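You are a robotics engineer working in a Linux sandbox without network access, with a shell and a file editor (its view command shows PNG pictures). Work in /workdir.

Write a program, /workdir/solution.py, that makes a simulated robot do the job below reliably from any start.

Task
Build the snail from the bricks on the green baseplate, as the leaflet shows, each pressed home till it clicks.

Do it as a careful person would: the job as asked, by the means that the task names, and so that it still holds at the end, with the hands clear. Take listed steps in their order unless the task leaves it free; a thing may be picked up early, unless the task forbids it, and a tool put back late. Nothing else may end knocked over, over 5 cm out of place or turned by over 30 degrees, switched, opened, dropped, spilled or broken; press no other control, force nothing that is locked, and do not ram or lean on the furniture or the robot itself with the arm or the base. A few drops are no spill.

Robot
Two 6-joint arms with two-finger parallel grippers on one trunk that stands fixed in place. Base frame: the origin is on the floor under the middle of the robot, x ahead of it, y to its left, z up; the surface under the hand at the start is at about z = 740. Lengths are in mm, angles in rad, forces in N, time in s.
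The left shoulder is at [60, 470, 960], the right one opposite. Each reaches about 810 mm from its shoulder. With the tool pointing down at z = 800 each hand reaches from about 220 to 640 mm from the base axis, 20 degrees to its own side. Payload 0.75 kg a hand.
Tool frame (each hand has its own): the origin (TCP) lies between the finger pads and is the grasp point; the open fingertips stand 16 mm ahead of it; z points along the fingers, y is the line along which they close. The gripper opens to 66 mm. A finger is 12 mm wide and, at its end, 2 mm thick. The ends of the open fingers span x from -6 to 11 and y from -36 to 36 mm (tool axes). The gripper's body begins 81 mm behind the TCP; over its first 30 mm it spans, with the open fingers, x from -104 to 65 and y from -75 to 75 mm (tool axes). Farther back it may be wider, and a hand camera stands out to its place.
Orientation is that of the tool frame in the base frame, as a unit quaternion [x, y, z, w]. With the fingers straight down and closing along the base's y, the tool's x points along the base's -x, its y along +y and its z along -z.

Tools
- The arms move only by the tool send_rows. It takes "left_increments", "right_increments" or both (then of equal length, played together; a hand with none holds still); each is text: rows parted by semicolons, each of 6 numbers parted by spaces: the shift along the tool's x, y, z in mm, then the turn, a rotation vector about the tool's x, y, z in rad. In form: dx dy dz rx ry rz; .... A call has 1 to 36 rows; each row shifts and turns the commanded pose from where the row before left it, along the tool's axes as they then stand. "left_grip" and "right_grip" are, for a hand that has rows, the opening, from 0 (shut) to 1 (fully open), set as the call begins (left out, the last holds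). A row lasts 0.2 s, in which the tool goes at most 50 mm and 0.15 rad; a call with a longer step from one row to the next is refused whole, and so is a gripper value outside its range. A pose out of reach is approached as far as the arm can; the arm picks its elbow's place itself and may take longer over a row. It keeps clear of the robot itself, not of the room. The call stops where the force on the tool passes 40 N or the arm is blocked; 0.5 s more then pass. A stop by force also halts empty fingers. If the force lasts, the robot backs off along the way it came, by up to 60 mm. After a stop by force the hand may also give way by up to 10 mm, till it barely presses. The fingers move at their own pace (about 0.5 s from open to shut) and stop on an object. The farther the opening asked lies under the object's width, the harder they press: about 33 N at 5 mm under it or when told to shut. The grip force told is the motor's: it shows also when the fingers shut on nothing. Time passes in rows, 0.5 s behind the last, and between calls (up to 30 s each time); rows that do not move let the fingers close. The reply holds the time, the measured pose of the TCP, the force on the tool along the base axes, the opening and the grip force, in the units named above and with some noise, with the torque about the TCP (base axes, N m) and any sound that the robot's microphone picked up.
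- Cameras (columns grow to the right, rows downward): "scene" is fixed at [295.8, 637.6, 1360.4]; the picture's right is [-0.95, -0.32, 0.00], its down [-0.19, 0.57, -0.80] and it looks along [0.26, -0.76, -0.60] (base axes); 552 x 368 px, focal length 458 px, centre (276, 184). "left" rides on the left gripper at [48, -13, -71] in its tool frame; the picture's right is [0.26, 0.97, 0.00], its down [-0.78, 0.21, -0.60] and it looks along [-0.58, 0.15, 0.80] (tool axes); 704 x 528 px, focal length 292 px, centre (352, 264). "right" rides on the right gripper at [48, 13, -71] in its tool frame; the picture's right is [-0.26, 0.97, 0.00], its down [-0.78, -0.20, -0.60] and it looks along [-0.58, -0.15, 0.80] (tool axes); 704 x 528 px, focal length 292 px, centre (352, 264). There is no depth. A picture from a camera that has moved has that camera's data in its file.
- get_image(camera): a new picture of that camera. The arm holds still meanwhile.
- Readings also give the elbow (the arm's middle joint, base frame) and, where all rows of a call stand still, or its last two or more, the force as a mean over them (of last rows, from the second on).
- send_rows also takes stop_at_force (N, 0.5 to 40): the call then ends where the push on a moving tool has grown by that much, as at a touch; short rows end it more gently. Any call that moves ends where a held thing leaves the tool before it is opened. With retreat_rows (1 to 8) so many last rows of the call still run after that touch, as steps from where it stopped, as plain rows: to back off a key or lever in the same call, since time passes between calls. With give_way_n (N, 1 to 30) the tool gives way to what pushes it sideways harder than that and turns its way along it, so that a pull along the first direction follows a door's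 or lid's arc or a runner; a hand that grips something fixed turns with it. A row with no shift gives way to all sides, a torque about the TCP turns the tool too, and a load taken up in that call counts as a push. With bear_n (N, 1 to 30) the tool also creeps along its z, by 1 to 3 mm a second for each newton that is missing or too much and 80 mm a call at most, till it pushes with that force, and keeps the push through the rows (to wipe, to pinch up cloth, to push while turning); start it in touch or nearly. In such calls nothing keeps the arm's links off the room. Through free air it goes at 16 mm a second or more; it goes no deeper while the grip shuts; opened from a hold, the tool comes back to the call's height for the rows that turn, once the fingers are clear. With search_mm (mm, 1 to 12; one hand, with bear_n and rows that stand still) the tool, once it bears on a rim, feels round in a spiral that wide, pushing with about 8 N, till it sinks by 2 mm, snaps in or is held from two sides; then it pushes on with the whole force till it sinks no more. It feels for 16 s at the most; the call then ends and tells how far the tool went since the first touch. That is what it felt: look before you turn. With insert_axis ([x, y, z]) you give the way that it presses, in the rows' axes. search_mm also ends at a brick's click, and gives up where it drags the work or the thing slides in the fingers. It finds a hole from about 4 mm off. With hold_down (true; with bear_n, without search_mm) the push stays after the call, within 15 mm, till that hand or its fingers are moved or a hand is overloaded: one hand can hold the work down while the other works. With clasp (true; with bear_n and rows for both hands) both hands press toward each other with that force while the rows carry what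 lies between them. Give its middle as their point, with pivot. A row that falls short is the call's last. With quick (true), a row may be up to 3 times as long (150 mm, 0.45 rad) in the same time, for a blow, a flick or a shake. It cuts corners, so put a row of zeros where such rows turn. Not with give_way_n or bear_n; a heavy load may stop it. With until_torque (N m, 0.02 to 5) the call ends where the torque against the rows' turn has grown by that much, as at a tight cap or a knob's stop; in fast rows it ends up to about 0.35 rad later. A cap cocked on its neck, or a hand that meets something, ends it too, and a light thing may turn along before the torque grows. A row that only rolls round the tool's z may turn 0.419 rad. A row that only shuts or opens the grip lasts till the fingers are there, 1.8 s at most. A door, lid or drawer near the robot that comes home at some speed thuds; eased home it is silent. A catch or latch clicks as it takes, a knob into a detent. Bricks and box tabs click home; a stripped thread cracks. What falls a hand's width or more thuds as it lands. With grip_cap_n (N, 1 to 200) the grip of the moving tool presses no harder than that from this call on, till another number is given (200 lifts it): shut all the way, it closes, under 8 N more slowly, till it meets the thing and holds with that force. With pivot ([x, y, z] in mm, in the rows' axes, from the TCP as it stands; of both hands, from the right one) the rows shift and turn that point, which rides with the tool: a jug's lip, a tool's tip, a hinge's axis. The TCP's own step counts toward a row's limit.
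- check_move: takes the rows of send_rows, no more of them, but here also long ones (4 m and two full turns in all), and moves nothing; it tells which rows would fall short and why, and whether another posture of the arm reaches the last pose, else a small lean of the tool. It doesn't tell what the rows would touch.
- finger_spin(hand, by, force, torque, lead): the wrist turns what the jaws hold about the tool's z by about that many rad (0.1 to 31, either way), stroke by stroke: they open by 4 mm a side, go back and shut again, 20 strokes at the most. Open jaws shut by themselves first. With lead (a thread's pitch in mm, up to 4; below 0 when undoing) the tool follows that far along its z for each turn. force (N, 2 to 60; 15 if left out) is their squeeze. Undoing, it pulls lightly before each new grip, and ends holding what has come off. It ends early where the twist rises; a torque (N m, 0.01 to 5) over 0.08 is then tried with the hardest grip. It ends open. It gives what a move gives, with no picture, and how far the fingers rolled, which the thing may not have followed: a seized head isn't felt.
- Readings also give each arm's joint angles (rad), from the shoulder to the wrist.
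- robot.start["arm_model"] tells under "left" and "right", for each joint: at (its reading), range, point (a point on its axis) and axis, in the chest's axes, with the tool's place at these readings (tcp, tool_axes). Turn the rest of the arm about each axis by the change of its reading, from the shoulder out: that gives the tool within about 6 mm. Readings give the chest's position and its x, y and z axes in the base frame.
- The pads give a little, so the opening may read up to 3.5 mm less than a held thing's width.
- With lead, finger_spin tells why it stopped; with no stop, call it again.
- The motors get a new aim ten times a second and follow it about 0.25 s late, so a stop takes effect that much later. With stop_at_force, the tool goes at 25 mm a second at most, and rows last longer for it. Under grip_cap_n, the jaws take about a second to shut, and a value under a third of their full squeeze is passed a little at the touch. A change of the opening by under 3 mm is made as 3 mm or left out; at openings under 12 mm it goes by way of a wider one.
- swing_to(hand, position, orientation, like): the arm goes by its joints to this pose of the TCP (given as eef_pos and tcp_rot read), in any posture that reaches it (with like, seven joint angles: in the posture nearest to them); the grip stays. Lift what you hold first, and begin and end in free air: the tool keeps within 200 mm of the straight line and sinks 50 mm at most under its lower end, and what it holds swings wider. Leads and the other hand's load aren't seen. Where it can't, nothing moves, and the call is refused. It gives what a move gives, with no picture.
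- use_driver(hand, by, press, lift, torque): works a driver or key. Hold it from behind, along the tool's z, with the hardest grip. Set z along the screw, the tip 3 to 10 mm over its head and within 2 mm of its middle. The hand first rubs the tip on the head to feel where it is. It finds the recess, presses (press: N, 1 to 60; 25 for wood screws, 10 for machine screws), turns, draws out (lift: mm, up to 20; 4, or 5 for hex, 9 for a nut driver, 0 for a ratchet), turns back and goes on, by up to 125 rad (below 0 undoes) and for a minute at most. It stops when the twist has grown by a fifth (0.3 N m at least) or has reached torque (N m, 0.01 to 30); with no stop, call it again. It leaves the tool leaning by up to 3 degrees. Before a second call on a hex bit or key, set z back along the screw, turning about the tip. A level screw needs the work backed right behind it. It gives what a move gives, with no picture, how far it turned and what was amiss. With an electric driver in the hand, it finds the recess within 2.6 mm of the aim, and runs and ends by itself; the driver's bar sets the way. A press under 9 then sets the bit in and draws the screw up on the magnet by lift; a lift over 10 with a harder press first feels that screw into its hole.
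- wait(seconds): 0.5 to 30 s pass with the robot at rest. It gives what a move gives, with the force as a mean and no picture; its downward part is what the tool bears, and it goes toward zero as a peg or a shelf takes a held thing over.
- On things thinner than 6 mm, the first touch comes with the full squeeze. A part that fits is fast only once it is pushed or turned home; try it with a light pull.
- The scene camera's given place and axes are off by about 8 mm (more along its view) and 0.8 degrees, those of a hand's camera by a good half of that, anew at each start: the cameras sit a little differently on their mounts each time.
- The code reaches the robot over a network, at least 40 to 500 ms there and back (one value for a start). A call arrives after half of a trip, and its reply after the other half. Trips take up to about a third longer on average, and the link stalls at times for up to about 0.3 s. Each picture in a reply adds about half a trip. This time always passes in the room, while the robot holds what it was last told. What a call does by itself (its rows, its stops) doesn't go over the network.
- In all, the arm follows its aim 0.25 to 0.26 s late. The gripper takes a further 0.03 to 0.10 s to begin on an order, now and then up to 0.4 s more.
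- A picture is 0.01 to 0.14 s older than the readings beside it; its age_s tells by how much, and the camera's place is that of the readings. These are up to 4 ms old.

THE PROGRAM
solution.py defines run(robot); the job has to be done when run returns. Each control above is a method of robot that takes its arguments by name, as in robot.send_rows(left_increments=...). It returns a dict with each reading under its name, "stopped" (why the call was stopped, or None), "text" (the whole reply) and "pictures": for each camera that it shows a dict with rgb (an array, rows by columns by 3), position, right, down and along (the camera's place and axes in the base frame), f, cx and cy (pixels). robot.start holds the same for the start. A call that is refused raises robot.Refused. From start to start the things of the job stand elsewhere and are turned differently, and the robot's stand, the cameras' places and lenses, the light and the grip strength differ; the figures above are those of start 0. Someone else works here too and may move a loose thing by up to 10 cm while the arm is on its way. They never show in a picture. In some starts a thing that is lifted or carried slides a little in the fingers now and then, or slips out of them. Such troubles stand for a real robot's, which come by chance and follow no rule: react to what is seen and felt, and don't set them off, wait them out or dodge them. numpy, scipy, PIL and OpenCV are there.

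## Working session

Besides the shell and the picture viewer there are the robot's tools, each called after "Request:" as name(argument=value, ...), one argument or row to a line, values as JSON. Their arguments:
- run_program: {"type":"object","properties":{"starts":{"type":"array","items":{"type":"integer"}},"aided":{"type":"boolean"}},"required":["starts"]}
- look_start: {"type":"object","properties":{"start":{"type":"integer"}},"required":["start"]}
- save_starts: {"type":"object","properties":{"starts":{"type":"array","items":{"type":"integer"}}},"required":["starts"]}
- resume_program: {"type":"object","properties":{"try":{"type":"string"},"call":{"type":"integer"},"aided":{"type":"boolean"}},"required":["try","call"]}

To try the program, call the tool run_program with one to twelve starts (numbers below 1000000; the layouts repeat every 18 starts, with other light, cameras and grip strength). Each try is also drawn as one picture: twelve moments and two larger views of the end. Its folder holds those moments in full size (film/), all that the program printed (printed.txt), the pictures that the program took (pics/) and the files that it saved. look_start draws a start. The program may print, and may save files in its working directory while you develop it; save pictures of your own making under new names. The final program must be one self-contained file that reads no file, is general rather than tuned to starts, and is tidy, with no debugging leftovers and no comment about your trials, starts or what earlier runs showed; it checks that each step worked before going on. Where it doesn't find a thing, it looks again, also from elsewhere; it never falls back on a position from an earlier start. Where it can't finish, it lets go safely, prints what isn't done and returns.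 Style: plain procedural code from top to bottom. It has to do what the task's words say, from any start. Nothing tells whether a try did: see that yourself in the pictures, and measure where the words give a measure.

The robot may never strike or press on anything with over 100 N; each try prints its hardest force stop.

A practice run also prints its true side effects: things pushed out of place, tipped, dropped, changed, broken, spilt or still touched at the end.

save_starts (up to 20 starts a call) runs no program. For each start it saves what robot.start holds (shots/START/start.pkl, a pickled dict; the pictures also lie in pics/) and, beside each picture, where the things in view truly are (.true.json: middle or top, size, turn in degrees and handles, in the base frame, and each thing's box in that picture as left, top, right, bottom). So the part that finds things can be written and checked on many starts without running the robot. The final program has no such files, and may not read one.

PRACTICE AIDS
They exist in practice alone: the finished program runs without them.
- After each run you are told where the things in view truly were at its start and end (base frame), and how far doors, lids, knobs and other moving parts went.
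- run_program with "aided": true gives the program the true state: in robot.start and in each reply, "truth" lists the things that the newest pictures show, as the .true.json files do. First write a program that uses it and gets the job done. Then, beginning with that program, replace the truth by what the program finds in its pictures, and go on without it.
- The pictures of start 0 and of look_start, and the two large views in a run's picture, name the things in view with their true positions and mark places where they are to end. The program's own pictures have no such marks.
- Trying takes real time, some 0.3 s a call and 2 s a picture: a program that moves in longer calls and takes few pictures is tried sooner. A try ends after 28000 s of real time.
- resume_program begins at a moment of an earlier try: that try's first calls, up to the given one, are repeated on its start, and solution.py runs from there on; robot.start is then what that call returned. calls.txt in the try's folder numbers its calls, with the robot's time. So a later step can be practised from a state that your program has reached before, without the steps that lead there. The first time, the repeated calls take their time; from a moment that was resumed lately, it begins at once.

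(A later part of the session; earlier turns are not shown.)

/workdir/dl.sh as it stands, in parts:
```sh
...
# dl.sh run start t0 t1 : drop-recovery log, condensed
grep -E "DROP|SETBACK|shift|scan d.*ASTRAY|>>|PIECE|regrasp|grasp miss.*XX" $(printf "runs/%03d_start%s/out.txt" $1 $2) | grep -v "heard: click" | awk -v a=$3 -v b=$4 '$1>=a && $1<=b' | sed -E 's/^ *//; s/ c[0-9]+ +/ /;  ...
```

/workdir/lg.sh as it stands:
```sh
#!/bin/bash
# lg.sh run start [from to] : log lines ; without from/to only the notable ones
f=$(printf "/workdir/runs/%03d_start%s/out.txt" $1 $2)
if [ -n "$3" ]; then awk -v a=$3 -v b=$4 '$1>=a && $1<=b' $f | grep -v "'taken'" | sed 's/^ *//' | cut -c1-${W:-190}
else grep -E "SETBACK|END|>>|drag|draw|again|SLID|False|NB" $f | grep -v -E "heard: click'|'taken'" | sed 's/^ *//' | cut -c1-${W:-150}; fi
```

Request:
run_program(
  starts=[37,42,43,45,46,49,50,53,52,54,57,66],
)

```text
start 37: the program ran to its end; ended at 1475 s after 933 calls; force stops 0; side effects: none; picture: runs/035_start37/film.png
truly, at the start (base frame, mm): green base plate middle [467.0, -149.0, 745.0], turned 89.0 degrees; yellow two-by-two sloped brick middle [342.0, -320.0, 752.0], turned -16.0 degrees; yellow two-by-four brick middle [430.0, 50.0, 752.0], turned -180.0 degrees; yellow two-by-four brick middle [610.0, -422.0, 752.0], turned 105.0 degrees; red two-by-three brick middle [513.0, 121.0, 752.0], turned -82.0 degrees; red two-by-three brick middle [501.0, -395.0, 752.0], turned 80.0 degrees; yellow two-by-two brick middle [354.0, -172.0, 752.0], turned -29.0 degrees; red two-by-two brick middle [372.0, 129.0, 752.0], turned -12.0 degrees; white two-by-two brick middle [481.0, -472.0, 752.0], turned -92.0 degrees; blue two-by-two brick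 middle [371.0, -91.0, 752.0], turned -164.0 degrees; yellow two-by-three brick middle [575.0, -312.0, 752.0], turned 86.0 degrees; red two-by-two sloped brick middle [501.0, 6.0, 752.0], turned 18.0 degrees; blue two-by-two brick middle [388.0, 197.0, 752.0], turned 80.0 degrees; blue two-by-two sloped brick middle [565.0, -191.0, 752.0], turned 34.0 degrees; blue two-by-two building plate middle [347.0, -388.0, 745.0], turned -43.0 degrees; yellow two-by-two building plate middle [564.0, -22.0, 745.0], turned -89.0 degrees
truly, at the end (base frame, mm): green base plate middle [438.0, -231.0, 745.0], turned 66.0 degrees; yellow two-by-two sloped brick middle [406.0, -304.0, 758.0], turned -114.0 degrees; red two-by-three brick middle [416.0, -282.0, 777.0], turned 66.0 degrees; red two-by-two brick middle [413.0, -290.0, 797.0], turned -114.0 degrees; red two-by-two sloped brick middle [413.0, -290.0, 816.0], turned -114.0 degrees; blue two-by-two brick middle [425.0, -261.0, 816.0], turned 66.0 degrees; blue two-by-two building plate middle [425.0, -261.0, 829.0], turned -24.0 degrees; yellow two-by-two building plate middle [464.0, -173.0, 809.0], turned -24.0 degrees; black round brick middle [454.0, -177.0, 822.0], turned 15.0 degrees; black round brick middle [468.0, -183.0, 822.0], turned -86.0 degrees; post knob middle [347.0, -610.0, 750.0], turned 0.0 degrees; post knob middle [347.0, -666.0, 750.0], turned 0.0 degrees; toadstool flat middle [415.0, -695.0, 774.0], turned -90.0 degrees; fir tree flat middle [548.0, -645.0, 801.0], turned -90.0 degrees; hill flat middle [480.0, -695.0, 773.0], turned -90.0 degrees; scenery stand middle [520.0, -695.0, 749.0], turned -90.0 degrees

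start 42: the program ran to its end; ended at 1883 s after 1254 calls; force stops 7, the hardest at 43 N; side effects: none; picture: runs/035_start42/film.png
truly, at the start (base frame, mm): green base plate middle [482.0, -71.0, 745.0], turned 91.0 degrees; yellow two-by-two sloped brick middle [618.0, -119.0, 752.0], turned -164.0 degrees; yellow two-by-four brick middle [494.0, 208.0, 752.0], turned -1.0 degrees; yellow two-by-four brick middle [364.0, -224.0, 752.0], turned -173.0 degrees; red two-by-three brick middle [566.0, 130.0, 752.0], turned -159.0 degrees; red two-by-three brick middle [446.0, -243.0, 752.0], turned -23.0 degrees; yellow two-by-two brick middle [340.0, 183.0, 752.0], turned 44.0 degrees; red two-by-two brick middle [354.0, 60.0, 752.0], turned 139.0 degrees; white two-by-two brick middle [532.0, -315.0, 752.0], turned -73.0 degrees; blue two-by-two brick middle [485.0, 98.0, 752.0], turned -19.0 degrees; yellow two-by-three brick middle [371.0, -156.0, 752.0], turned -164.0 degrees; red two-by-two sloped brick middle [599.0, -52.0, 752.0], turned 156.0 degrees; blue two-by-two brick middle [625.0, 219.0, 752.0], turned 143.0 degrees; blue two-by-two sloped brick middle [384.0, -92.0, 752.0], turned 49.0 degrees; blue two-by-two building plate middle [551.0, -256.0, 745.0], turned -82.0 degrees; yellow two-by-two building plate middle [474.0, -402.0, 745.0], turned 89.0 degrees
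truly, at the end (base frame, mm): green base plate middle [438.0, -244.0, 745.0], turned 67.0 degrees; yellow two-by-two sloped brick middle [406.0, -317.0, 758.0], turned -113.0 degrees; yellow two-by-four brick middle [425.0, -273.0, 758.0], turned -113.0 degrees; red two-by-three brick middle [416.0, -295.0, 777.0], turned 67.0 degrees; red two-by-two brick middle [413.0, -303.0, 797.0], turned -113.0 degrees; red two-by-two sloped brick middle [413.0, -303.0, 816.0], turned -113.0 degrees; blue two-by-two sloped brick middle [438.0, -244.0, 816.0], turned 67.0 degrees; blue two-by-two building plate middle [425.0, -273.0, 829.0], turned -23.0 degrees; black round brick middle [468.0, -196.0, 822.0], turned -171.0 degrees; post knob middle [347.0, -560.0, 750.0], turned 0.0 degrees; post knob middle [347.0, -616.0, 750.0], turned 0.0 degrees; toadstool flat middle [415.0, -645.0, 774.0], turned -90.0 degrees; fir tree flat middle [548.0, -595.0, 801.0], turned -90.0 degrees; hill flat middle [480.0, -645.0, 773.0], turned -90.0 degrees; post knob middle [347.0, -672.0, 750.0], turned 0.0 degrees; scenery stand middle [520.0, -645.0, 749.0], turned -90.0 degrees

start 43: the program ran to its end; ended at 1324 s after 905 calls; force stops 0; side effects: none; picture: runs/035_start43/film.png
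truly, at the start (base frame, mm): green base plate middle [517.0, -205.0, 745.0], turned -109.0 degrees; yellow two-by-two sloped brick middle [611.0, -447.0, 752.0], turned 162.0 degrees; yellow two-by-four brick middle [465.0, 52.0, 752.0], turned -85.0 degrees; yellow two-by-four brick middle [427.0, -507.0, 752.0], turned -103.0 degrees; red two-by-three brick middle [439.0, -30.0, 752.0], turned -31.0 degrees; red two-by-three brick middle [329.0, -185.0, 752.0], turned -80.0 degrees; yellow two-by-two brick middle [428.0, 135.0, 752.0], turned 98.0 degrees; red two-by-two brick middle [532.0, 95.0, 752.0], turned -105.0 degrees; white two-by-two brick middle [372.0, -76.0, 752.0], turned 134.0 degrees; blue two-by-two brick middle [318.0, -20.0, 752.0], turned 80.0 degrees; yellow two-by-three brick middle [391.0, -316.0, 752.0], turned 61.0 degrees; red two-by-two sloped brick middle [362.0, 191.0, 752.0], turned 151.0 degrees; blue two-by-two brick middle [360.0, 127.0, 752.0], turned -164.0 degrees; blue two-by-two sloped brick middle [327.0, -267.0, 752.0], turned -30.0 degrees; blue two-by-two building plate middle [477.0, -402.0, 745.0], turned -78.0 degrees; yellow two-by-two building plate middle [547.0, -449.0, 745.0], turned -102.0 degrees
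truly, at the end (base frame, mm): green base plate middle [445.0, -233.0, 745.0], turned -148.0 degrees; yellow two-by-two sloped brick middle [377.0, -276.0, 758.0], turned -148.0 degrees; yellow two-by-four brick middle [472.0, -217.0, 758.0], turned -148.0 degrees; yellow two-by-four brick middle [418.0, -250.0, 758.0], turned -148.0 degrees; red two-by-three brick middle [438.0, -238.0, 777.0], turned 32.0 degrees; red two-by-three brick middle [398.0, -263.0, 777.0], turned -148.0 degrees; yellow two-by-two brick middle [486.0, -208.0, 777.0], turned 122.0 degrees; red two-by-two brick middle [391.0, -267.0, 797.0], turned -148.0 degrees; white two-by-two brick middle [418.0, -250.0, 797.0], turned 122.0 degrees; blue two-by-two brick middle [445.0, -233.0, 797.0], turned 32.0 degrees; yellow two-by-three brick middle [493.0, -204.0, 797.0], turned 32.0 degrees; red two-by-two sloped brick middle [391.0, -267.0, 816.0], turned -148.0 degrees; blue two-by-two brick middle [418.0, -250.0, 816.0], turned -148.0 degrees; blue two-by-two sloped brick middle [445.0, -233.0, 816.0], turned 32.0 degrees; blue two-by-two building plate middle [418.0, -250.0, 829.0], turned -58.0 degrees; yellow two-by-two building plate middle [500.0, -200.0, 809.0], turned -58.0 degrees

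start 45: the program ran to its end; ended at 1752 s after 929 calls; force stops 0; side effects: none; picture: runs/035_start45/film.png
truly, at the start (base frame, mm): green base plate middle [547.0, -5.0, 745.0], turned 174.0 degrees; yellow two-by-two sloped brick middle [516.0, -487.0, 752.0], turned 162.0 degrees; yellow two-by-four brick middle [357.0, -118.0, 752.0], turned 44.0 degrees; yellow two-by-four brick middle [338.0, -420.0, 752.0], turned 99.0 degrees; red two-by-three brick middle [480.0, -104.0, 752.0], turned -49.0 degrees; red two-by-three brick middle [446.0, -289.0, 752.0], turned 175.0 degrees; yellow two-by-two brick middle [617.0, 98.0, 752.0], turned 167.0 degrees; red two-by-two brick middle [361.0, 81.0, 752.0], turned 54.0 degrees; white two-by-two brick middle [546.0, -191.0, 752.0], turned 83.0 degrees; blue two-by-two brick middle [451.0, 159.0, 752.0], turned -48.0 degrees; yellow two-by-three brick middle [487.0, -216.0, 752.0], turned -13.0 degrees; red two-by-two sloped brick middle [482.0, 94.0, 752.0], turned -81.0 degrees; blue two-by-two brick middle [336.0, -22.0, 752.0], turned 68.0 degrees; blue two-by-two sloped brick middle [615.0, -244.0, 752.0], turned -5.0 degrees; blue two-by-two building plate middle [463.0, -352.0, 745.0], turned 12.0 degrees; yellow two-by-two building plate middle [337.0, -245.0, 745.0], turned 126.0 degrees
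truly, at the end (base frame, mm): green base plate middle [463.0, -249.0, 745.0], turned 174.0 degrees; yellow two-by-two sloped brick middle [383.0, -240.0, 758.0], turned 173.0 degrees; yellow two-by-four brick middle [495.0, -252.0, 758.0], turned -7.0 degrees; yellow two-by-four brick middle [431.0, -245.0, 758.0], turned -6.0 degrees; red two-by-three brick middle [455.0, -248.0, 777.0], turned 174.0 degrees; red two-by-three brick middle [407.0, -242.0, 777.0], turned 173.0 degrees; yellow two-by-two brick middle [511.0, -254.0, 777.0], turned 83.0 degrees; red two-by-two brick middle [399.0, -242.0, 797.0], turned -7.0 degrees; white two-by-two brick middle [431.0, -245.0, 797.0], turned 84.0 degrees; blue two-by-two brick middle [431.0, -245.0, 816.0], turned -97.0 degrees; yellow two-by-three brick middle [519.0, -255.0, 797.0], turned 173.0 degrees; red two-by-two sloped brick middle [399.0, -241.0, 816.0], turned 173.0 degrees; blue two-by-two brick middle [463.0, -249.0, 797.0], turned -7.0 degrees; blue two-by-two sloped brick middle [463.0, -249.0, 816.0], turned -7.0 degrees; blue two-by-two building plate middle [431.0, -245.0, 829.0], turned -7.0 degrees; yellow two-by-two building plate middle [527.0, -256.0, 809.0], turned 83.0 degrees

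start 46: the program ran to its end; ended at 1268 s after 820 calls; force stops 0; side effects: none; picture: runs/035_start46/film.png
truly, at the start (base frame, mm): green base plate middle [379.0, -121.0, 745.0], turned 12.0 degrees; yellow two-by-two sloped brick middle [327.0, -483.0, 752.0], turned -25.0 degrees; yellow two-by-four brick middle [380.0, 126.0, 752.0], turned -4.0 degrees; yellow two-by-four brick middle [364.0, -328.0, 752.0], turned -134.0 degrees; red two-by-three brick middle [536.0, 96.0, 752.0], turned 6.0 degrees; red two-by-three brick middle [534.0, -97.0, 752.0], turned 162.0 degrees; yellow two-by-two brick middle [515.0, 164.0, 752.0], turned -58.0 degrees; red two-by-two brick middle [400.0, -7.0, 752.0], turned -146.0 degrees; white two-by-two brick middle [422.0, -236.0, 752.0], turned -82.0 degrees; blue two-by-two brick middle [490.0, -234.0, 752.0], turned 152.0 degrees; yellow two-by-three brick middle [315.0, -235.0, 752.0], turned -107.0 degrees; red two-by-two sloped brick middle [269.0, 61.0, 752.0], turned -98.0 degrees; blue two-by-two brick middle [402.0, 187.0, 752.0], turned 67.0 degrees; blue two-by-two sloped brick middle [455.0, -414.0, 752.0], turned 79.0 degrees; blue two-by-two building plate middle [491.0, -485.0, 745.0], turned 10.0 degrees; yellow two-by-two building plate middle [514.0, -296.0, 745.0], turned 89.0 degrees
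truly, at the end (base frame, mm): green base plate middle [363.0, -143.0, 745.0], turned 11.0 degrees; yellow two-by-two sloped brick middle [284.0, -158.0, 758.0], turned -169.0 degrees; yellow two-by-four brick middle [394.0, -137.0, 758.0], turned -169.0 degrees; yellow two-by-four brick middle [331.0, -149.0, 758.0], turned -169.0 degrees; red two-by-three brick middle [355.0, -144.0, 777.0], turned -169.0 degrees; red two-by-three brick middle [308.0, -153.0, 777.0], turned -169.0 degrees; yellow two-by-two brick middle [410.0, -134.0, 777.0], turned -79.0 degrees; red two-by-two brick middle [300.0, -155.0, 797.0], turned -169.0 degrees; white two-by-two brick middle [331.0, -149.0, 797.0], turned -79.0 degrees; blue two-by-two brick middle [363.0, -143.0, 797.0], turned 101.0 degrees; yellow two-by-three brick middle [418.0, -133.0, 797.0], turned -169.0 degrees; red two-by-two sloped brick middle [300.0, -155.0, 816.0], turned -169.0 degrees; blue two-by-two brick middle [331.0, -149.0, 816.0], turned 101.0 degrees; blue two-by-two sloped brick middle [363.0, -143.0, 816.0], turned 11.0 degrees; blue two-by-two building plate middle [331.0, -149.0, 829.0], turned 11.0 degrees; yellow two-by-two building plate middle [426.0, -131.0, 809.0], turned 10.0 degrees

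start 49: the program ran to its end; ended at 1481 s after 1008 calls; force stops 0; side effects: none; picture: runs/035_start49/film.png
truly, at the start (base frame, mm): green base plate middle [447.0, -61.0, 745.0], turned 83.0 degrees; yellow two-by-two sloped brick middle [619.0, -295.0, 752.0], turned 156.0 degrees; yellow two-by-four brick middle [511.0, 188.0, 752.0], turned 31.0 degrees; yellow two-by-four brick middle [567.0, -170.0, 752.0], turned 66.0 degrees; red two-by-three brick middle [605.0, -77.0, 752.0], turned 152.0 degrees; red two-by-three brick middle [360.0, -236.0, 752.0], turned -15.0 degrees; yellow two-by-two brick middle [434.0, 129.0, 752.0], turned -119.0 degrees; red two-by-two brick middle [564.0, 3.0, 752.0], turned 34.0 degrees; white two-by-two brick middle [554.0, -266.0, 752.0], turned -132.0 degrees; blue two-by-two brick middle [322.0, -106.0, 752.0], turned -117.0 degrees; yellow two-by-three brick middle [434.0, -237.0, 752.0], turned 170.0 degrees; red two-by-two sloped brick middle [348.0, 80.0, 752.0], turned -90.0 degrees; blue two-by-two brick middle [411.0, 214.0, 752.0], turned -7.0 degrees; blue two-by-two sloped brick middle [338.0, -175.0, 752.0], turned -72.0 degrees; blue two-by-two building plate middle [594.0, -354.0, 745.0], turned 83.0 degrees; yellow two-by-two building plate middle [438.0, -343.0, 745.0], turned 35.0 degrees
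truly, at the end (base frame, mm): green base plate middle [423.0, -214.0, 745.0], turned 60.0 degrees; yellow two-by-two sloped brick middle [383.0, -283.0, 758.0], turned -120.0 degrees; red two-by-three brick middle [395.0, -263.0, 777.0], turned 60.0 degrees; red two-by-two brick middle [391.0, -270.0, 797.0], turned 60.0 degrees; red two-by-two sloped brick middle [391.0, -270.0, 816.0], turned -120.0 degrees; black round brick middle [458.0, -170.0, 822.0], turned 21.0 degrees; black round brick middle [444.0, -162.0, 822.0], turned 161.0 degrees; post knob middle [347.0, -560.0, 750.0], turned 0.0 degrees; post knob middle [347.0, -616.0, 750.0], turned 0.0 degrees; toadstool flat middle [415.0, -645.0, 774.0], turned -90.0 degrees; fir tree flat middle [548.0, -595.0, 801.0], turned -90.0 degrees; hill flat middle [480.0, -645.0, 773.0], turned -90.0 degrees; post knob middle [347.0, -672.0, 750.0], turned 0.0 degrees; scenery stand middle [520.0, -645.0, 749.0], turned -90.0 degrees; apple tree flat middle [547.0, -695.0, 800.0], turned -90.0 degrees; castle backdrop middle [622.0, -645.0, 808.0], turned -90.0 degrees

start 50: the program ran to its end; ended at 1426 s after 910 calls; force stops 0; side effects: none; picture: runs/035_start50/film.png
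truly, at the start (base frame, mm): green base plate middle [432.0, -71.0, 745.0], turned 91.0 degrees; yellow two-by-two sloped brick middle [306.0, 12.0, 752.0], turned -143.0 degrees; yellow two-by-four brick middle [426.0, 141.0, 752.0], turned -171.0 degrees; yellow two-by-four brick middle [364.0, -468.0, 752.0], turned 32.0 degrees; red two-by-three brick middle [289.0, -56.0, 752.0], turned -109.0 degrees; red two-by-three brick middle [409.0, -252.0, 752.0], turned -67.0 degrees; yellow two-by-two brick middle [515.0, -93.0, 752.0], turned 174.0 degrees; red two-by-two brick middle [447.0, 210.0, 752.0], turned 139.0 degrees; white two-by-two brick middle [386.0, 70.0, 752.0], turned 165.0 degrees; blue two-by-two brick middle [441.0, 67.0, 752.0], turned 18.0 degrees; yellow two-by-three brick middle [306.0, -333.0, 752.0], turned -25.0 degrees; red two-by-two sloped brick middle [361.0, 200.0, 752.0], turned 34.0 degrees; blue two-by-two brick middle [511.0, 107.0, 752.0], turned -145.0 degrees; blue two-by-two sloped brick middle [523.0, -153.0, 752.0], turned 49.0 degrees; blue two-by-two building plate middle [529.0, -320.0, 745.0], turned 134.0 degrees; yellow two-by-two building plate middle [322.0, -220.0, 745.0], turned 20.0 degrees
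truly, at the end (base frame, mm): green base plate middle [368.0, -236.0, 745.0], turned 59.0 degrees; yellow two-by-two sloped brick middle [327.0, -305.0, 758.0], turned -121.0 degrees; yellow two-by-four brick middle [384.0, -208.0, 758.0], turned 59.0 degrees; yellow two-by-four brick middle [352.0, -263.0, 758.0], turned 59.0 degrees; red two-by-three brick middle [364.0, -243.0, 777.0], turned -121.0 degrees; red two-by-three brick middle [339.0, -284.0, 777.0], turned 59.0 degrees; yellow two-by-two brick middle [392.0, -195.0, 777.0], turned 149.0 degrees; red two-by-two brick middle [335.0, -291.0, 797.0], turned 149.0 degrees; white two-by-two brick middle [352.0, -264.0, 797.0], turned 149.0 degrees; blue two-by-two brick middle [368.0, -236.0, 797.0], turned 59.0 degrees; yellow two-by-three brick middle [396.0, -188.0, 797.0], turned 59.0 degrees; red two-by-two sloped brick middle [335.0, -291.0, 816.0], turned -121.0 degrees; blue two-by-two brick middle [352.0, -264.0, 816.0], turned -121.0 degrees; blue two-by-two sloped brick middle [368.0, -236.0, 816.0], turned 59.0 degrees; blue two-by-two building plate middle [352.0, -264.0, 829.0], turned 149.0 degrees; yellow two-by-two building plate middle [400.0, -181.0, 809.0], turned 60.0 degrees

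start 53: the program ran to its end; ended at 1277 s after 859 calls; force stops 0; side effects: none; picture: runs/035_start53/film.png
truly, at the start (base frame, mm): green base plate middle [463.0, -24.0, 745.0], turned 57.0 degrees; yellow two-by-two sloped brick middle [458.0, -177.0, 752.0], turned 165.0 degrees; yellow two-by-four brick middle [295.0, -91.0, 752.0], turned -59.0 degrees; yellow two-by-four brick middle [385.0, -250.0, 752.0], turned 159.0 degrees; red two-by-three brick middle [278.0, 283.0, 752.0], turned 177.0 degrees; red two-by-three brick middle [299.0, -180.0, 752.0], turned 40.0 degrees; yellow two-by-two brick middle [551.0, 228.0, 752.0], turned -161.0 degrees; red two-by-two brick middle [367.0, 238.0, 752.0], turned -96.0 degrees; white two-by-two brick middle [537.0, -279.0, 752.0], turned -161.0 degrees; blue two-by-two brick middle [333.0, 118.0, 752.0], turned -171.0 degrees; yellow two-by-three brick middle [344.0, -349.0, 752.0], turned 25.0 degrees; red two-by-two sloped brick middle [464.0, 223.0, 752.0], turned -22.0 degrees; blue two-by-two brick middle [306.0, 189.0, 752.0], turned 3.0 degrees; blue two-by-two sloped brick middle [535.0, -218.0, 752.0], turned 75.0 degrees; blue two-by-two building plate middle [298.0, -285.0, 745.0], turned -109.0 degrees; yellow two-by-two building plate middle [547.0, -410.0, 745.0], turned 42.0 degrees
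truly, at the end (base frame, mm): green base plate middle [420.0, -210.0, 745.0], turned 48.0 degrees; yellow two-by-two sloped brick middle [367.0, -270.0, 758.0], turned -132.0 degrees; yellow two-by-four brick middle [442.0, -186.0, 758.0], turned -132.0 degrees; yellow two-by-four brick middle [399.0, -234.0, 758.0], turned -132.0 degrees; red two-by-three brick middle [415.0, -216.0, 777.0], turned 48.0 degrees; red two-by-three brick middle [383.0, -252.0, 777.0], turned 48.0 degrees; yellow two-by-two brick middle [452.0, -174.0, 777.0], turned -132.0 degrees; red two-by-two brick middle [377.0, -258.0, 796.0], turned -132.0 degrees; white two-by-two brick middle [399.0, -234.0, 796.0], turned -132.0 degrees; blue two-by-two brick middle [420.0, -210.0, 797.0], turned -132.0 degrees; yellow two-by-three brick middle [458.0, -168.0, 797.0], turned 48.0 degrees; red two-by-two sloped brick middle [377.0, -258.0, 816.0], turned -132.0 degrees; blue two-by-two brick middle [399.0, -234.0, 816.0], turned 48.0 degrees; blue two-by-two sloped brick middle [420.0, -210.0, 816.0], turned 48.0 degrees; blue two-by-two building plate middle [399.0, -234.0, 829.0], turned -132.0 degrees; yellow two-by-two building plate middle [463.0, -162.0, 809.0], turned 48.0 degrees

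start 52: the program ran to its end; ended at 1199 s after 802 calls; force stops 1, the hardest at 45 N; side effects: none; picture: runs/035_start52/film.png
truly, at the start (base frame, mm): green base plate middle [432.0, -71.0, 745.0], turned 91.0 degrees; yellow two-by-two sloped brick middle [515.0, -409.0, 752.0], turned -109.0 degrees; yellow two-by-four brick middle [311.0, -158.0, 752.0], turned -44.0 degrees; yellow two-by-four brick middle [348.0, -374.0, 752.0], turned 152.0 degrees; red two-by-three brick middle [406.0, 152.0, 752.0], turned -45.0 degrees; red two-by-three brick middle [473.0, -344.0, 752.0], turned 74.0 degrees; yellow two-by-two brick middle [352.0, -57.0, 752.0], turned -178.0 degrees; red two-by-two brick middle [298.0, -63.0, 752.0], turned -133.0 degrees; white two-by-two brick middle [414.0, -239.0, 752.0], turned -126.0 degrees; blue two-by-two brick middle [401.0, 244.0, 752.0], turned 155.0 degrees; yellow two-by-three brick middle [521.0, -152.0, 752.0], turned -81.0 degrees; red two-by-two sloped brick middle [315.0, 47.0, 752.0], turned 117.0 degrees; blue two-by-two brick middle [539.0, -23.0, 752.0], turned -52.0 degrees; blue two-by-two sloped brick middle [292.0, -301.0, 752.0], turned -179.0 degrees; blue two-by-two building plate middle [312.0, -238.0, 745.0], turned -172.0 degrees; yellow two-by-two building plate middle [427.0, -417.0, 745.0], turned 34.0 degrees
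truly, at the end (base frame, mm): green base plate middle [419.0, -197.0, 745.0], turned 38.0 degrees; yellow two-by-two sloped brick middle [356.0, -246.0, 758.0], turned -142.0 degrees; yellow two-by-four brick middle [393.0, -217.0, 758.0], turned -142.0 degrees; red two-by-three brick middle [374.0, -232.0, 777.0], turned 38.0 degrees; red two-by-two brick middle [368.0, -237.0, 797.0], turned -142.0 degrees; red two-by-two sloped brick middle [368.0, -237.0, 816.0], turned -142.0 degrees; black round brick middle [468.0, -169.0, 822.0], turned 2.0 degrees; post knob middle [297.0, -560.0, 750.0], turned 0.0 degrees; post knob middle [297.0, -616.0, 750.0], turned 0.0 degrees; fir tree flat middle [498.0, -595.0, 801.0], turned -90.0 degrees; toadstool flat middle [365.0, -645.0, 774.0], turned -90.0 degrees; hill flat middle [430.0, -645.0, 773.0], turned -90.0 degrees; post knob middle [297.0, -672.0, 750.0], turned 0.0 degrees; scenery stand middle [470.0, -645.0, 749.0], turned -90.0 degrees; apple tree flat middle [497.0, -695.0, 800.0], turned -90.0 degrees; castle backdrop middle [572.0, -645.0, 808.0], turned -90.0 degrees

start 54: the program ran to its end; ended at 1417 s after 923 calls; force stops 1, the hardest at 41 N; side effects: none; picture: runs/035_start54/film.png
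truly, at the start (base frame, mm): green base plate middle [528.0, -85.0, 745.0], turned 89.0 degrees; yellow two-by-two sloped brick middle [422.0, -338.0, 752.0], turned -4.0 degrees; yellow two-by-four brick middle [396.0, 85.0, 752.0], turned -80.0 degrees; yellow two-by-four brick middle [510.0, -346.0, 752.0], turned 68.0 degrees; red two-by-three brick middle [485.0, 58.0, 752.0], turned 89.0 degrees; red two-by-three brick middle [432.0, -50.0, 752.0], turned 151.0 degrees; yellow two-by-two brick middle [497.0, 224.0, 752.0], turned 24.0 degrees; red two-by-two brick middle [369.0, -30.0, 752.0], turned 168.0 degrees; white two-by-two brick middle [533.0, -262.0, 752.0], turned 180.0 degrees; blue two-by-two brick middle [494.0, 169.0, 752.0], turned -98.0 degrees; yellow two-by-three brick middle [671.0, -372.0, 752.0], turned 66.0 degrees; red two-by-two sloped brick middle [537.0, 72.0, 752.0], turned -157.0 degrees; blue two-by-two brick middle [679.0, 220.0, 752.0], turned -57.0 degrees; blue two-by-two sloped brick middle [642.0, -100.0, 752.0], turned -23.0 degrees; blue two-by-two building plate middle [602.0, -225.0, 745.0], turned 7.0 degrees; yellow two-by-two building plate middle [389.0, -152.0, 745.0], turned -83.0 degrees
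truly, at the end (base frame, mm): green base plate middle [433.0, -229.0, 745.0], turned 33.0 degrees; yellow two-by-two sloped brick middle [366.0, -272.0, 758.0], turned -147.0 degrees; yellow two-by-four brick middle [460.0, -212.0, 758.0], turned -147.0 degrees; yellow two-by-four brick middle [406.0, -246.0, 758.0], turned 33.0 degrees; red two-by-three brick middle [427.0, -233.0, 777.0], turned 33.0 degrees; red two-by-three brick middle [386.0, -259.0, 777.0], turned -147.0 degrees; yellow two-by-two brick middle [474.0, -203.0, 777.0], turned -147.0 degrees; red two-by-two brick middle [379.0, -263.0, 797.0], turned 123.0 degrees; white two-by-two brick middle [406.0, -246.0, 797.0], turned 123.0 degrees; blue two-by-two brick middle [433.0, -229.0, 797.0], turned -148.0 degrees; yellow two-by-three brick middle [481.0, -199.0, 797.0], turned 33.0 degrees; red two-by-two sloped brick middle [379.0, -263.0, 816.0], turned -147.0 degrees; blue two-by-two brick middle [406.0, -246.0, 816.0], turned -147.0 degrees; blue two-by-two sloped brick middle [433.0, -228.0, 816.0], turned 32.0 degrees; blue two-by-two building plate middle [406.0, -246.0, 829.0], turned 32.0 degrees; yellow two-by-two building plate middle [487.0, -194.0, 809.0], turned -57.0 degrees

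start 57: the program ran to its end; ended at 1542 s after 886 calls; force stops 0; side effects: none; picture: runs/035_start57/film.png
truly, at the start (base frame, mm): green base plate middle [485.0, -11.0, 745.0], turned 171.0 degrees; yellow two-by-two sloped brick middle [363.0, -122.0, 752.0], turned -141.0 degrees; yellow two-by-four brick middle [487.0, 119.0, 752.0], turned 114.0 degrees; yellow two-by-four brick middle [379.0, -248.0, 752.0], turned 108.0 degrees; red two-by-three brick middle [627.0, 193.0, 752.0], turned -49.0 degrees; red two-by-three brick middle [293.0, -187.0, 752.0], turned 103.0 degrees; yellow two-by-two brick middle [419.0, 100.0, 752.0], turned -177.0 degrees; red two-by-two brick middle [424.0, -178.0, 752.0], turned 101.0 degrees; white two-by-two brick middle [417.0, -329.0, 752.0], turned -171.0 degrees; blue two-by-two brick middle [292.0, 180.0, 752.0], turned 125.0 degrees; yellow two-by-three brick middle [443.0, -111.0, 752.0], turned 4.0 degrees; red two-by-two sloped brick middle [319.0, 34.0, 752.0], turned -148.0 degrees; blue two-by-two brick middle [382.0, 236.0, 752.0], turned -178.0 degrees; blue two-by-two sloped brick middle [320.0, -398.0, 752.0], turned 2.0 degrees; blue two-by-two building plate middle [526.0, -120.0, 745.0], turned 151.0 degrees; yellow two-by-two building plate middle [476.0, -233.0, 745.0], turned 75.0 degrees
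truly, at the end (base frame, mm): green base plate middle [427.0, -209.0, 745.0], turned -146.0 degrees; yellow two-by-two sloped brick middle [361.0, -255.0, 758.0], turned -146.0 degrees; yellow two-by-four brick middle [454.0, -191.0, 758.0], turned 34.0 degrees; yellow two-by-four brick middle [401.0, -228.0, 758.0], turned 34.0 degrees; red two-by-three brick middle [421.0, -214.0, 777.0], turned -146.0 degrees; red two-by-three brick middle [381.0, -241.0, 777.0], turned 34.0 degrees; yellow two-by-two brick middle [467.0, -182.0, 777.0], turned -146.0 degrees; red two-by-two brick middle [375.0, -246.0, 797.0], turned 124.0 degrees; white two-by-two brick middle [401.0, -228.0, 797.0], turned -146.0 degrees; blue two-by-two brick middle [427.0, -210.0, 797.0], turned 124.0 degrees; yellow two-by-three brick middle [474.0, -178.0, 797.0], turned 34.0 degrees; red two-by-two sloped brick middle [374.0, -246.0, 816.0], turned -146.0 degrees; blue two-by-two brick middle [401.0, -228.0, 816.0], turned -56.0 degrees; blue two-by-two sloped brick middle [427.0, -210.0, 816.0], turned 34.0 degrees; blue two-by-two building plate middle [401.0, -228.0, 829.0], turned 124.0 degrees; yellow two-by-two building plate middle [480.0, -174.0, 809.0], turned 124.0 degrees

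start 66: the program ran to its end; ended at 1476 s after 919 calls; force stops 1, the hardest at 43 N; side effects: none; picture: runs/035_start66/film.png
truly, at the start (base frame, mm): green base plate middle [482.0, 29.0, 745.0], turned 91.0 degrees; yellow two-by-two sloped brick middle [428.0, 185.0, 752.0], turned 6.0 degrees; yellow two-by-four brick middle [356.0, 19.0, 752.0], turned -152.0 degrees; yellow two-by-four brick middle [590.0, -310.0, 752.0], turned 12.0 degrees; red two-by-three brick middle [368.0, 331.0, 752.0], turned -58.0 degrees; red two-by-three brick middle [339.0, -113.0, 752.0], turned -131.0 degrees; yellow two-by-two brick middle [498.0, 229.0, 752.0], turned 150.0 degrees; red two-by-two brick middle [566.0, 51.0, 752.0], turned 7.0 degrees; white two-by-two brick middle [379.0, -228.0, 752.0], turned 81.0 degrees; blue two-by-two brick middle [434.0, 355.0, 752.0], turned -8.0 degrees; yellow two-by-three brick middle [456.0, -153.0, 752.0], turned 11.0 degrees; red two-by-two sloped brick middle [521.0, 164.0, 752.0], turned -55.0 degrees; blue two-by-two brick middle [549.0, 289.0, 752.0], turned 125.0 degrees; blue two-by-two sloped brick middle [598.0, -54.0, 752.0], turned -25.0 degrees; blue two-by-two building plate middle [451.0, -218.0, 745.0], turned 84.0 degrees; yellow two-by-two building plate middle [603.0, -123.0, 745.0], turned 129.0 degrees
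truly, at the end (base frame, mm): green base plate middle [392.0, -196.0, 745.0], turned 58.0 degrees; yellow two-by-two sloped brick middle [350.0, -264.0, 758.0], turned -122.0 degrees; yellow two-by-four brick middle [409.0, -168.0, 758.0], turned -122.0 degrees; yellow two-by-four brick middle [375.0, -223.0, 758.0], turned 58.0 degrees; red two-by-three brick middle [362.0, -243.0, 777.0], turned -122.0 degrees; red two-by-two brick middle [358.0, -250.0, 797.0], turned 58.0 degrees; yellow two-by-three brick middle [421.0, -148.0, 797.0], turned 58.0 degrees; red two-by-two sloped brick middle [358.0, -250.0, 816.0], turned -122.0 degrees; blue two-by-two sloped brick middle [392.0, -196.0, 816.0], turned 58.0 degrees; blue two-by-two building plate middle [375.0, -223.0, 829.0], turned 58.0 degrees; yellow two-by-two building plate middle [425.0, -141.0, 809.0], turned 148.0 degrees; black round brick middle [414.0, -144.0, 822.0], turned -99.0 degrees; black round brick middle [428.0, -152.0, 822.0], turned 143.0 degrees; post knob middle [347.0, -460.0, 750.0], turned 0.0 degrees; post knob middle [347.0, -516.0, 750.0], turned 0.0 degrees; toadstool flat middle [415.0, -545.0, 774.0], turned -90.0 degrees
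```

```bash
cd /workdir; for s in 37 42 43 45 46 49 50 53 52 54 57 66; do f=runs/035_start$s/out.txt; echo "== $s clicks $(grep -c 'heard:.*click' $f) pops $(grep -c 'heard:.*pop' $f) thuds $(grep -c 'thud' $f) slid $(grep -c SLID $f)"; grep -E "SETBACK|>>" $f | grep -v "heard: click'\]" | sed -E 's/^ *//' | cut -c1-130; done
```

```text
== 37 clicks 17 pops 0 thuds 0 slid 2
954 c594 SETBACK the brick is not well in the hand
== 42 clicks 20 pops 3 thuds 0 slid 2
222 c115 SETBACK the brick is not where it was
698 c433 SETBACK the brick is not on its place
1021 c664    >> ['stopped in row 3 (right hand): the force on the tool passed its limit at 42 N (the readings are from after the s
1620 c1080    >> ['heard: click, pop']
1623 c1082    >> ['heard: click, pop']
1627 c1085    >> ['heard: pop']
1664 c1110    >> ['stopped in row 5 (right hand): the force on the tool passed its limit at 42 N (the readings are from after the 
1689 c1126    >> ['stopped in row 3 (right hand): the force on the tool passed its limit at 41 N (the readings are from after the 
1714 c1144    >> ['stopped in row 3 (right hand): the force on the tool passed its limit at 42 N (the readings are from after the 
1737 c1159    >> ['stopped in row 4 (right hand): the force on the tool passed its limit at 42 N (the readings are from after the 
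1760 c1176    >> ['stopped in row 3 (right hand): the force on the tool passed its limit at 42 N (the readings are from after the 
1780 c1189    >> ['stopped in row 3 (right hand): the force on the tool passed its limit at 43 N (the readings are from after the 
== 43 clicks 17 pops 0 thuds 0 slid 0
== 45 clicks 17 pops 0 thuds 0 slid 0
== 46 clicks 17 pops 0 thuds 0 slid 0
== 49 clicks 17 pops 0 thuds 0 slid 0
== 50 clicks 17 pops 0 thuds 0 slid 1
97 c40 SETBACK the brick is not where it was
== 53 clicks 17 pops 0 thuds 0 slid 0
397 c254 SETBACK the brick is not where it was
== 52 clicks 17 pops 0 thuds 0 slid 1
254 c148 SETBACK the brick is not where it was
489 c311    >> ['stopped in row 4 (right hand): the force on the tool passed its limit at 45 N (the readings are from after the st
== 54 clicks 17 pops 0 thuds 0 slid 0
273 c155    >> ['heard: click', 'stopped in row 5 (right hand): the force on the tool passed its limit at 41 N (the readings are f
== 57 clicks 17 pops 0 thuds 0 slid 1
101 c40 SETBACK the brick is not where it was
== 66 clicks 17 pops 0 thuds 0 slid 0
404 c236    >> ['heard: click', 'stopped in row 5 (right hand): the force on the tool passed its limit at 43 N (the readings are f
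```

```bash
cd /workdir && W=165 ./lg.sh 35 42 1560 1890 | grep -v nudge | sed -E 's/ c[0-9]+ +/ /; s/base \[[^]]*\] //' | cut -c1-150 | head -90
```

```text
1561 d147 k194 rel [2.9 -0.2 12.3 -0.2 -0.5 -0.1] held [1.9 0.2 -26.7 -0.1] 0.68 0.42 
1570 d148 k195 rel [0.2 -1.3 3.8 -0.1 -0.2 -0.5] held [1.7 0.4 -26.4 -0.1] 0.69 0.51 
1575 pushed 6 False
1577 d149 k196 rel [0.4 -1.9 4.2 0.1 -0.2 -0.5] held [1.7 0.2 -26.4 -0.2] 0.69 0.49 
1579 d150 k197 rel [0.0 -1.5 4.9 0.2 -0.1 -0.5] held [1.9 0.2 -26.5 -0.1] 0.70 0.49 
1582 d151 k198 rel [1.6 -2.3 7.6 0.1 -0.7 -0.5] held [1.9 0.2 -26.6 -0.2] 0.69 0.44 
1582 d152 k199 rel [1.5 -2.2 7.8 0.1 -0.6 -0.5] held [1.9 0.2 -26.5 -0.1] 0.69 0.45 
1588 d153 k200 rel [-1.8 0.3 4.0 0.3 0.2 -0.9] held [1.9 0.2 -26.2 -0.1] 0.70 0.41 
1590 d154 k201 rel [-1.2 6.4 10.9 2.1 0.3 -1.1] held [7.9 -1.2 -19.9 -0.4] 0.69 0.52 SLID
1590 d155 k202 rel [-0.9 6.1 11.8 2.1 0.3 -1.1] held [7.7 -1.2 -19.4 -0.4] 0.69 0.48 
1590 again 7.40 [6.9 -0.3] [-0.1 -2.7 1.1]
1595 d156 k203 rel [2.9 -7.9 3.8 -1.3 -1.3 -0.1] held [2.2 -0.1 -26.5 -0.7] 0.70 0.50 SLID
1597 d157 k204 rel [2.6 -7.2 3.9 -1.3 -1.6 -0.1] held [2.3 0.0 -26.3 -0.7] 0.70 0.52 
1599 d158 k205 rel [2.2 -6.9 4.9 -1.3 -1.5 -0.1] held [2.2 0.1 -26.3 -0.7] 0.70 0.53 
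1602 d159 k206 rel [3.5 -7.2 7.8 -1.5 -1.9 -0.1] held [2.2 0.0 -26.3 -0.7] 0.69 0.55 
1602 again 3.66 [-6.3 0.8] [-0.9 1.8 0.1]
1605 d160 k207 rel [2.3 -2.7 12.6 -0.6 -0.7 -0.1] held [2.1 0.0 -26.3 -0.7] 0.70 0.42 
1611 d161 k208 rel [-1.5 0.6 3.5 -0.3 0.4 0.1] held [2.4 0.2 -26.6 -0.6] 0.71 0.42 
1613 d162 k209 rel [-0.5 0.4 5.3 -0.4 0.2 0.1] held [2.3 0.2 -26.5 -0.6] 0.71 0.41 
1613 d163 k210 rel [-0.4 0.2 5.8 -0.4 0.2 0.1] held [2.1 0.2 -26.2 -0.7] 0.71 0.42 
1617 d164 k211 rel [0.4 -0.2 2.8 -0.6 0.2 -0.1] held [2.0 0.2 -25.9 -0.7] 0.70 0.49 
1620 >> ['heard: click, pop']
1623 >> ['heard: click, pop']
1623 pushed 6 False
1625 >> ['heard: click']
1625 d165 k212 rel [0.3 -0.3 0.1 -0.2 0.4 -0.1] held [2.0 0.2 -25.8 -0.6] 0.70 0.41 
1627 >> ['heard: pop']
1627 d166 k213 rel [0.4 -0.3 0.1 -0.2 0.7 -0.2] held [1.9 0.2 -25.9 -0.6] 0.69 0.43 
1629 d167 k214 rel [0.4 -0.2 0.2 -0.4 1.4 -0.1] held [2.0 0.1 -25.9 -0.7] 0.69 0.48 
1629 sticks 3.53
1632 >> ['heard: click']
1638 d168 k215 rel [0.6 0.1 -0.5 0.0 0.1 2.3] held left 0.67 0.60 
1645 d169 k216 rel [-0.2 0.1 -0.9 -0.1 -0.1 -0.1] held left 0.62 0.78 
1664 >> ['stopped in row 5 (right hand): the force on the tool passed its limit at 42 N (the readings are from after the stop); the commanded pose is 
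1664 pressed 42 False [-3.2 -4.3 -6.3]
1669 d170 k217 rel [-0.1 0.1 -0.6 -0.1 -0.1 -0.1] held left 0.62 0.77 
1689 >> ['stopped in row 3 (right hand): the force on the tool passed its limit at 41 N (the readings are from after the stop); the commanded pose is 
1689 pressed 42 False [-2.9 -4.3 -6.0]
1694 d171 k218 rel [-0.2 0.1 -0.9 -0.1 -0.1 -0.0] held left 0.63 0.78 
1698 d172 k219 rel [0.3 -0.0 -0.2 0.1 -0.3 -0.1] held left 0.69 0.76 
1714 >> ['stopped in row 3 (right hand): the force on the tool passed its limit at 42 N (the readings are from after the stop); the commanded pose is 
1714 pressed 34 False [-2.7 -0.2 -2.3]
1719 d173 k220 rel [0.6 -0.1 -0.9 0.1 -0.3 -0.0] held left 0.67 0.77 
1737 >> ['stopped in row 4 (right hand): the force on the tool passed its limit at 42 N (the readings are from after the stop); the commanded pose is 
1737 pressed 38 False [-1.4 0.8 -2.3]
1742 d174 k221 rel [0.3 -0.1 -0.6 0.1 -0.3 -0.1] held left 0.68 0.76 
1746 d175 k222 rel [-0.3 -0.1 0.1 -0.0 -0.1 0.0] held left 0.67 0.75 
1760 >> ['stopped in row 3 (right hand): the force on the tool passed its limit at 42 N (the readings are from after the stop); the commanded pose is 
1760 pressed 34 False [-2.4 -1.2 -2.4]
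1765 d176 k223 rel [-0.4 -0.0 0.2 0.0 -0.0 0.1] held left 0.65 0.74 
1780 >> ['stopped in row 3 (right hand): the force on the tool passed its limit at 43 N (the readings are from after the stop); the commanded pose is 
1780 pressed 34 False [-0.6 -2.0 -2.2]
1784 d177 k224 rel [-0.3 -0.1 0.0 -0.0 -0.1 0.0] held left 0.67 0.73 
1791 d178 k225 rel [0.2 0.0 -0.6 -0.0 -0.0 -0.0] held left 0.70 0.66 
1805 pressed 24 False [-2.8 -1.2 -2.5]
1811 d179 k226 rel [0.0 0.1 -0.6 -0.0 0.1 4.6] held left 0.68 0.63 
1825 pressed 24 False [-2.7 -0.4 -2.7]
1830 d180 k227 rel [-0.1 -0.5 0.9 -0.1 0.1 4.6] held left 0.69 0.63 
1834 d181 k228 rel [0.5 0.1 -0.5 0.0 0.0 2.3] held left 0.68 0.66 
1850 pressed 24 False [-3.1 -0.1 -2.7]
1855 d182 k229 rel [0.3 0.2 -0.7 0.0 0.0 -0.0] held left 0.68 0.60 
1870 pressed 24 False [-0.4 -2.1 -2.6]
1874 d183 k230 rel [0.2 0.1 -0.6 0.0 0.1 -2.3] held left 0.68 0.66 
1883 END real 2039.87 cpu 175.81 looks 231
```

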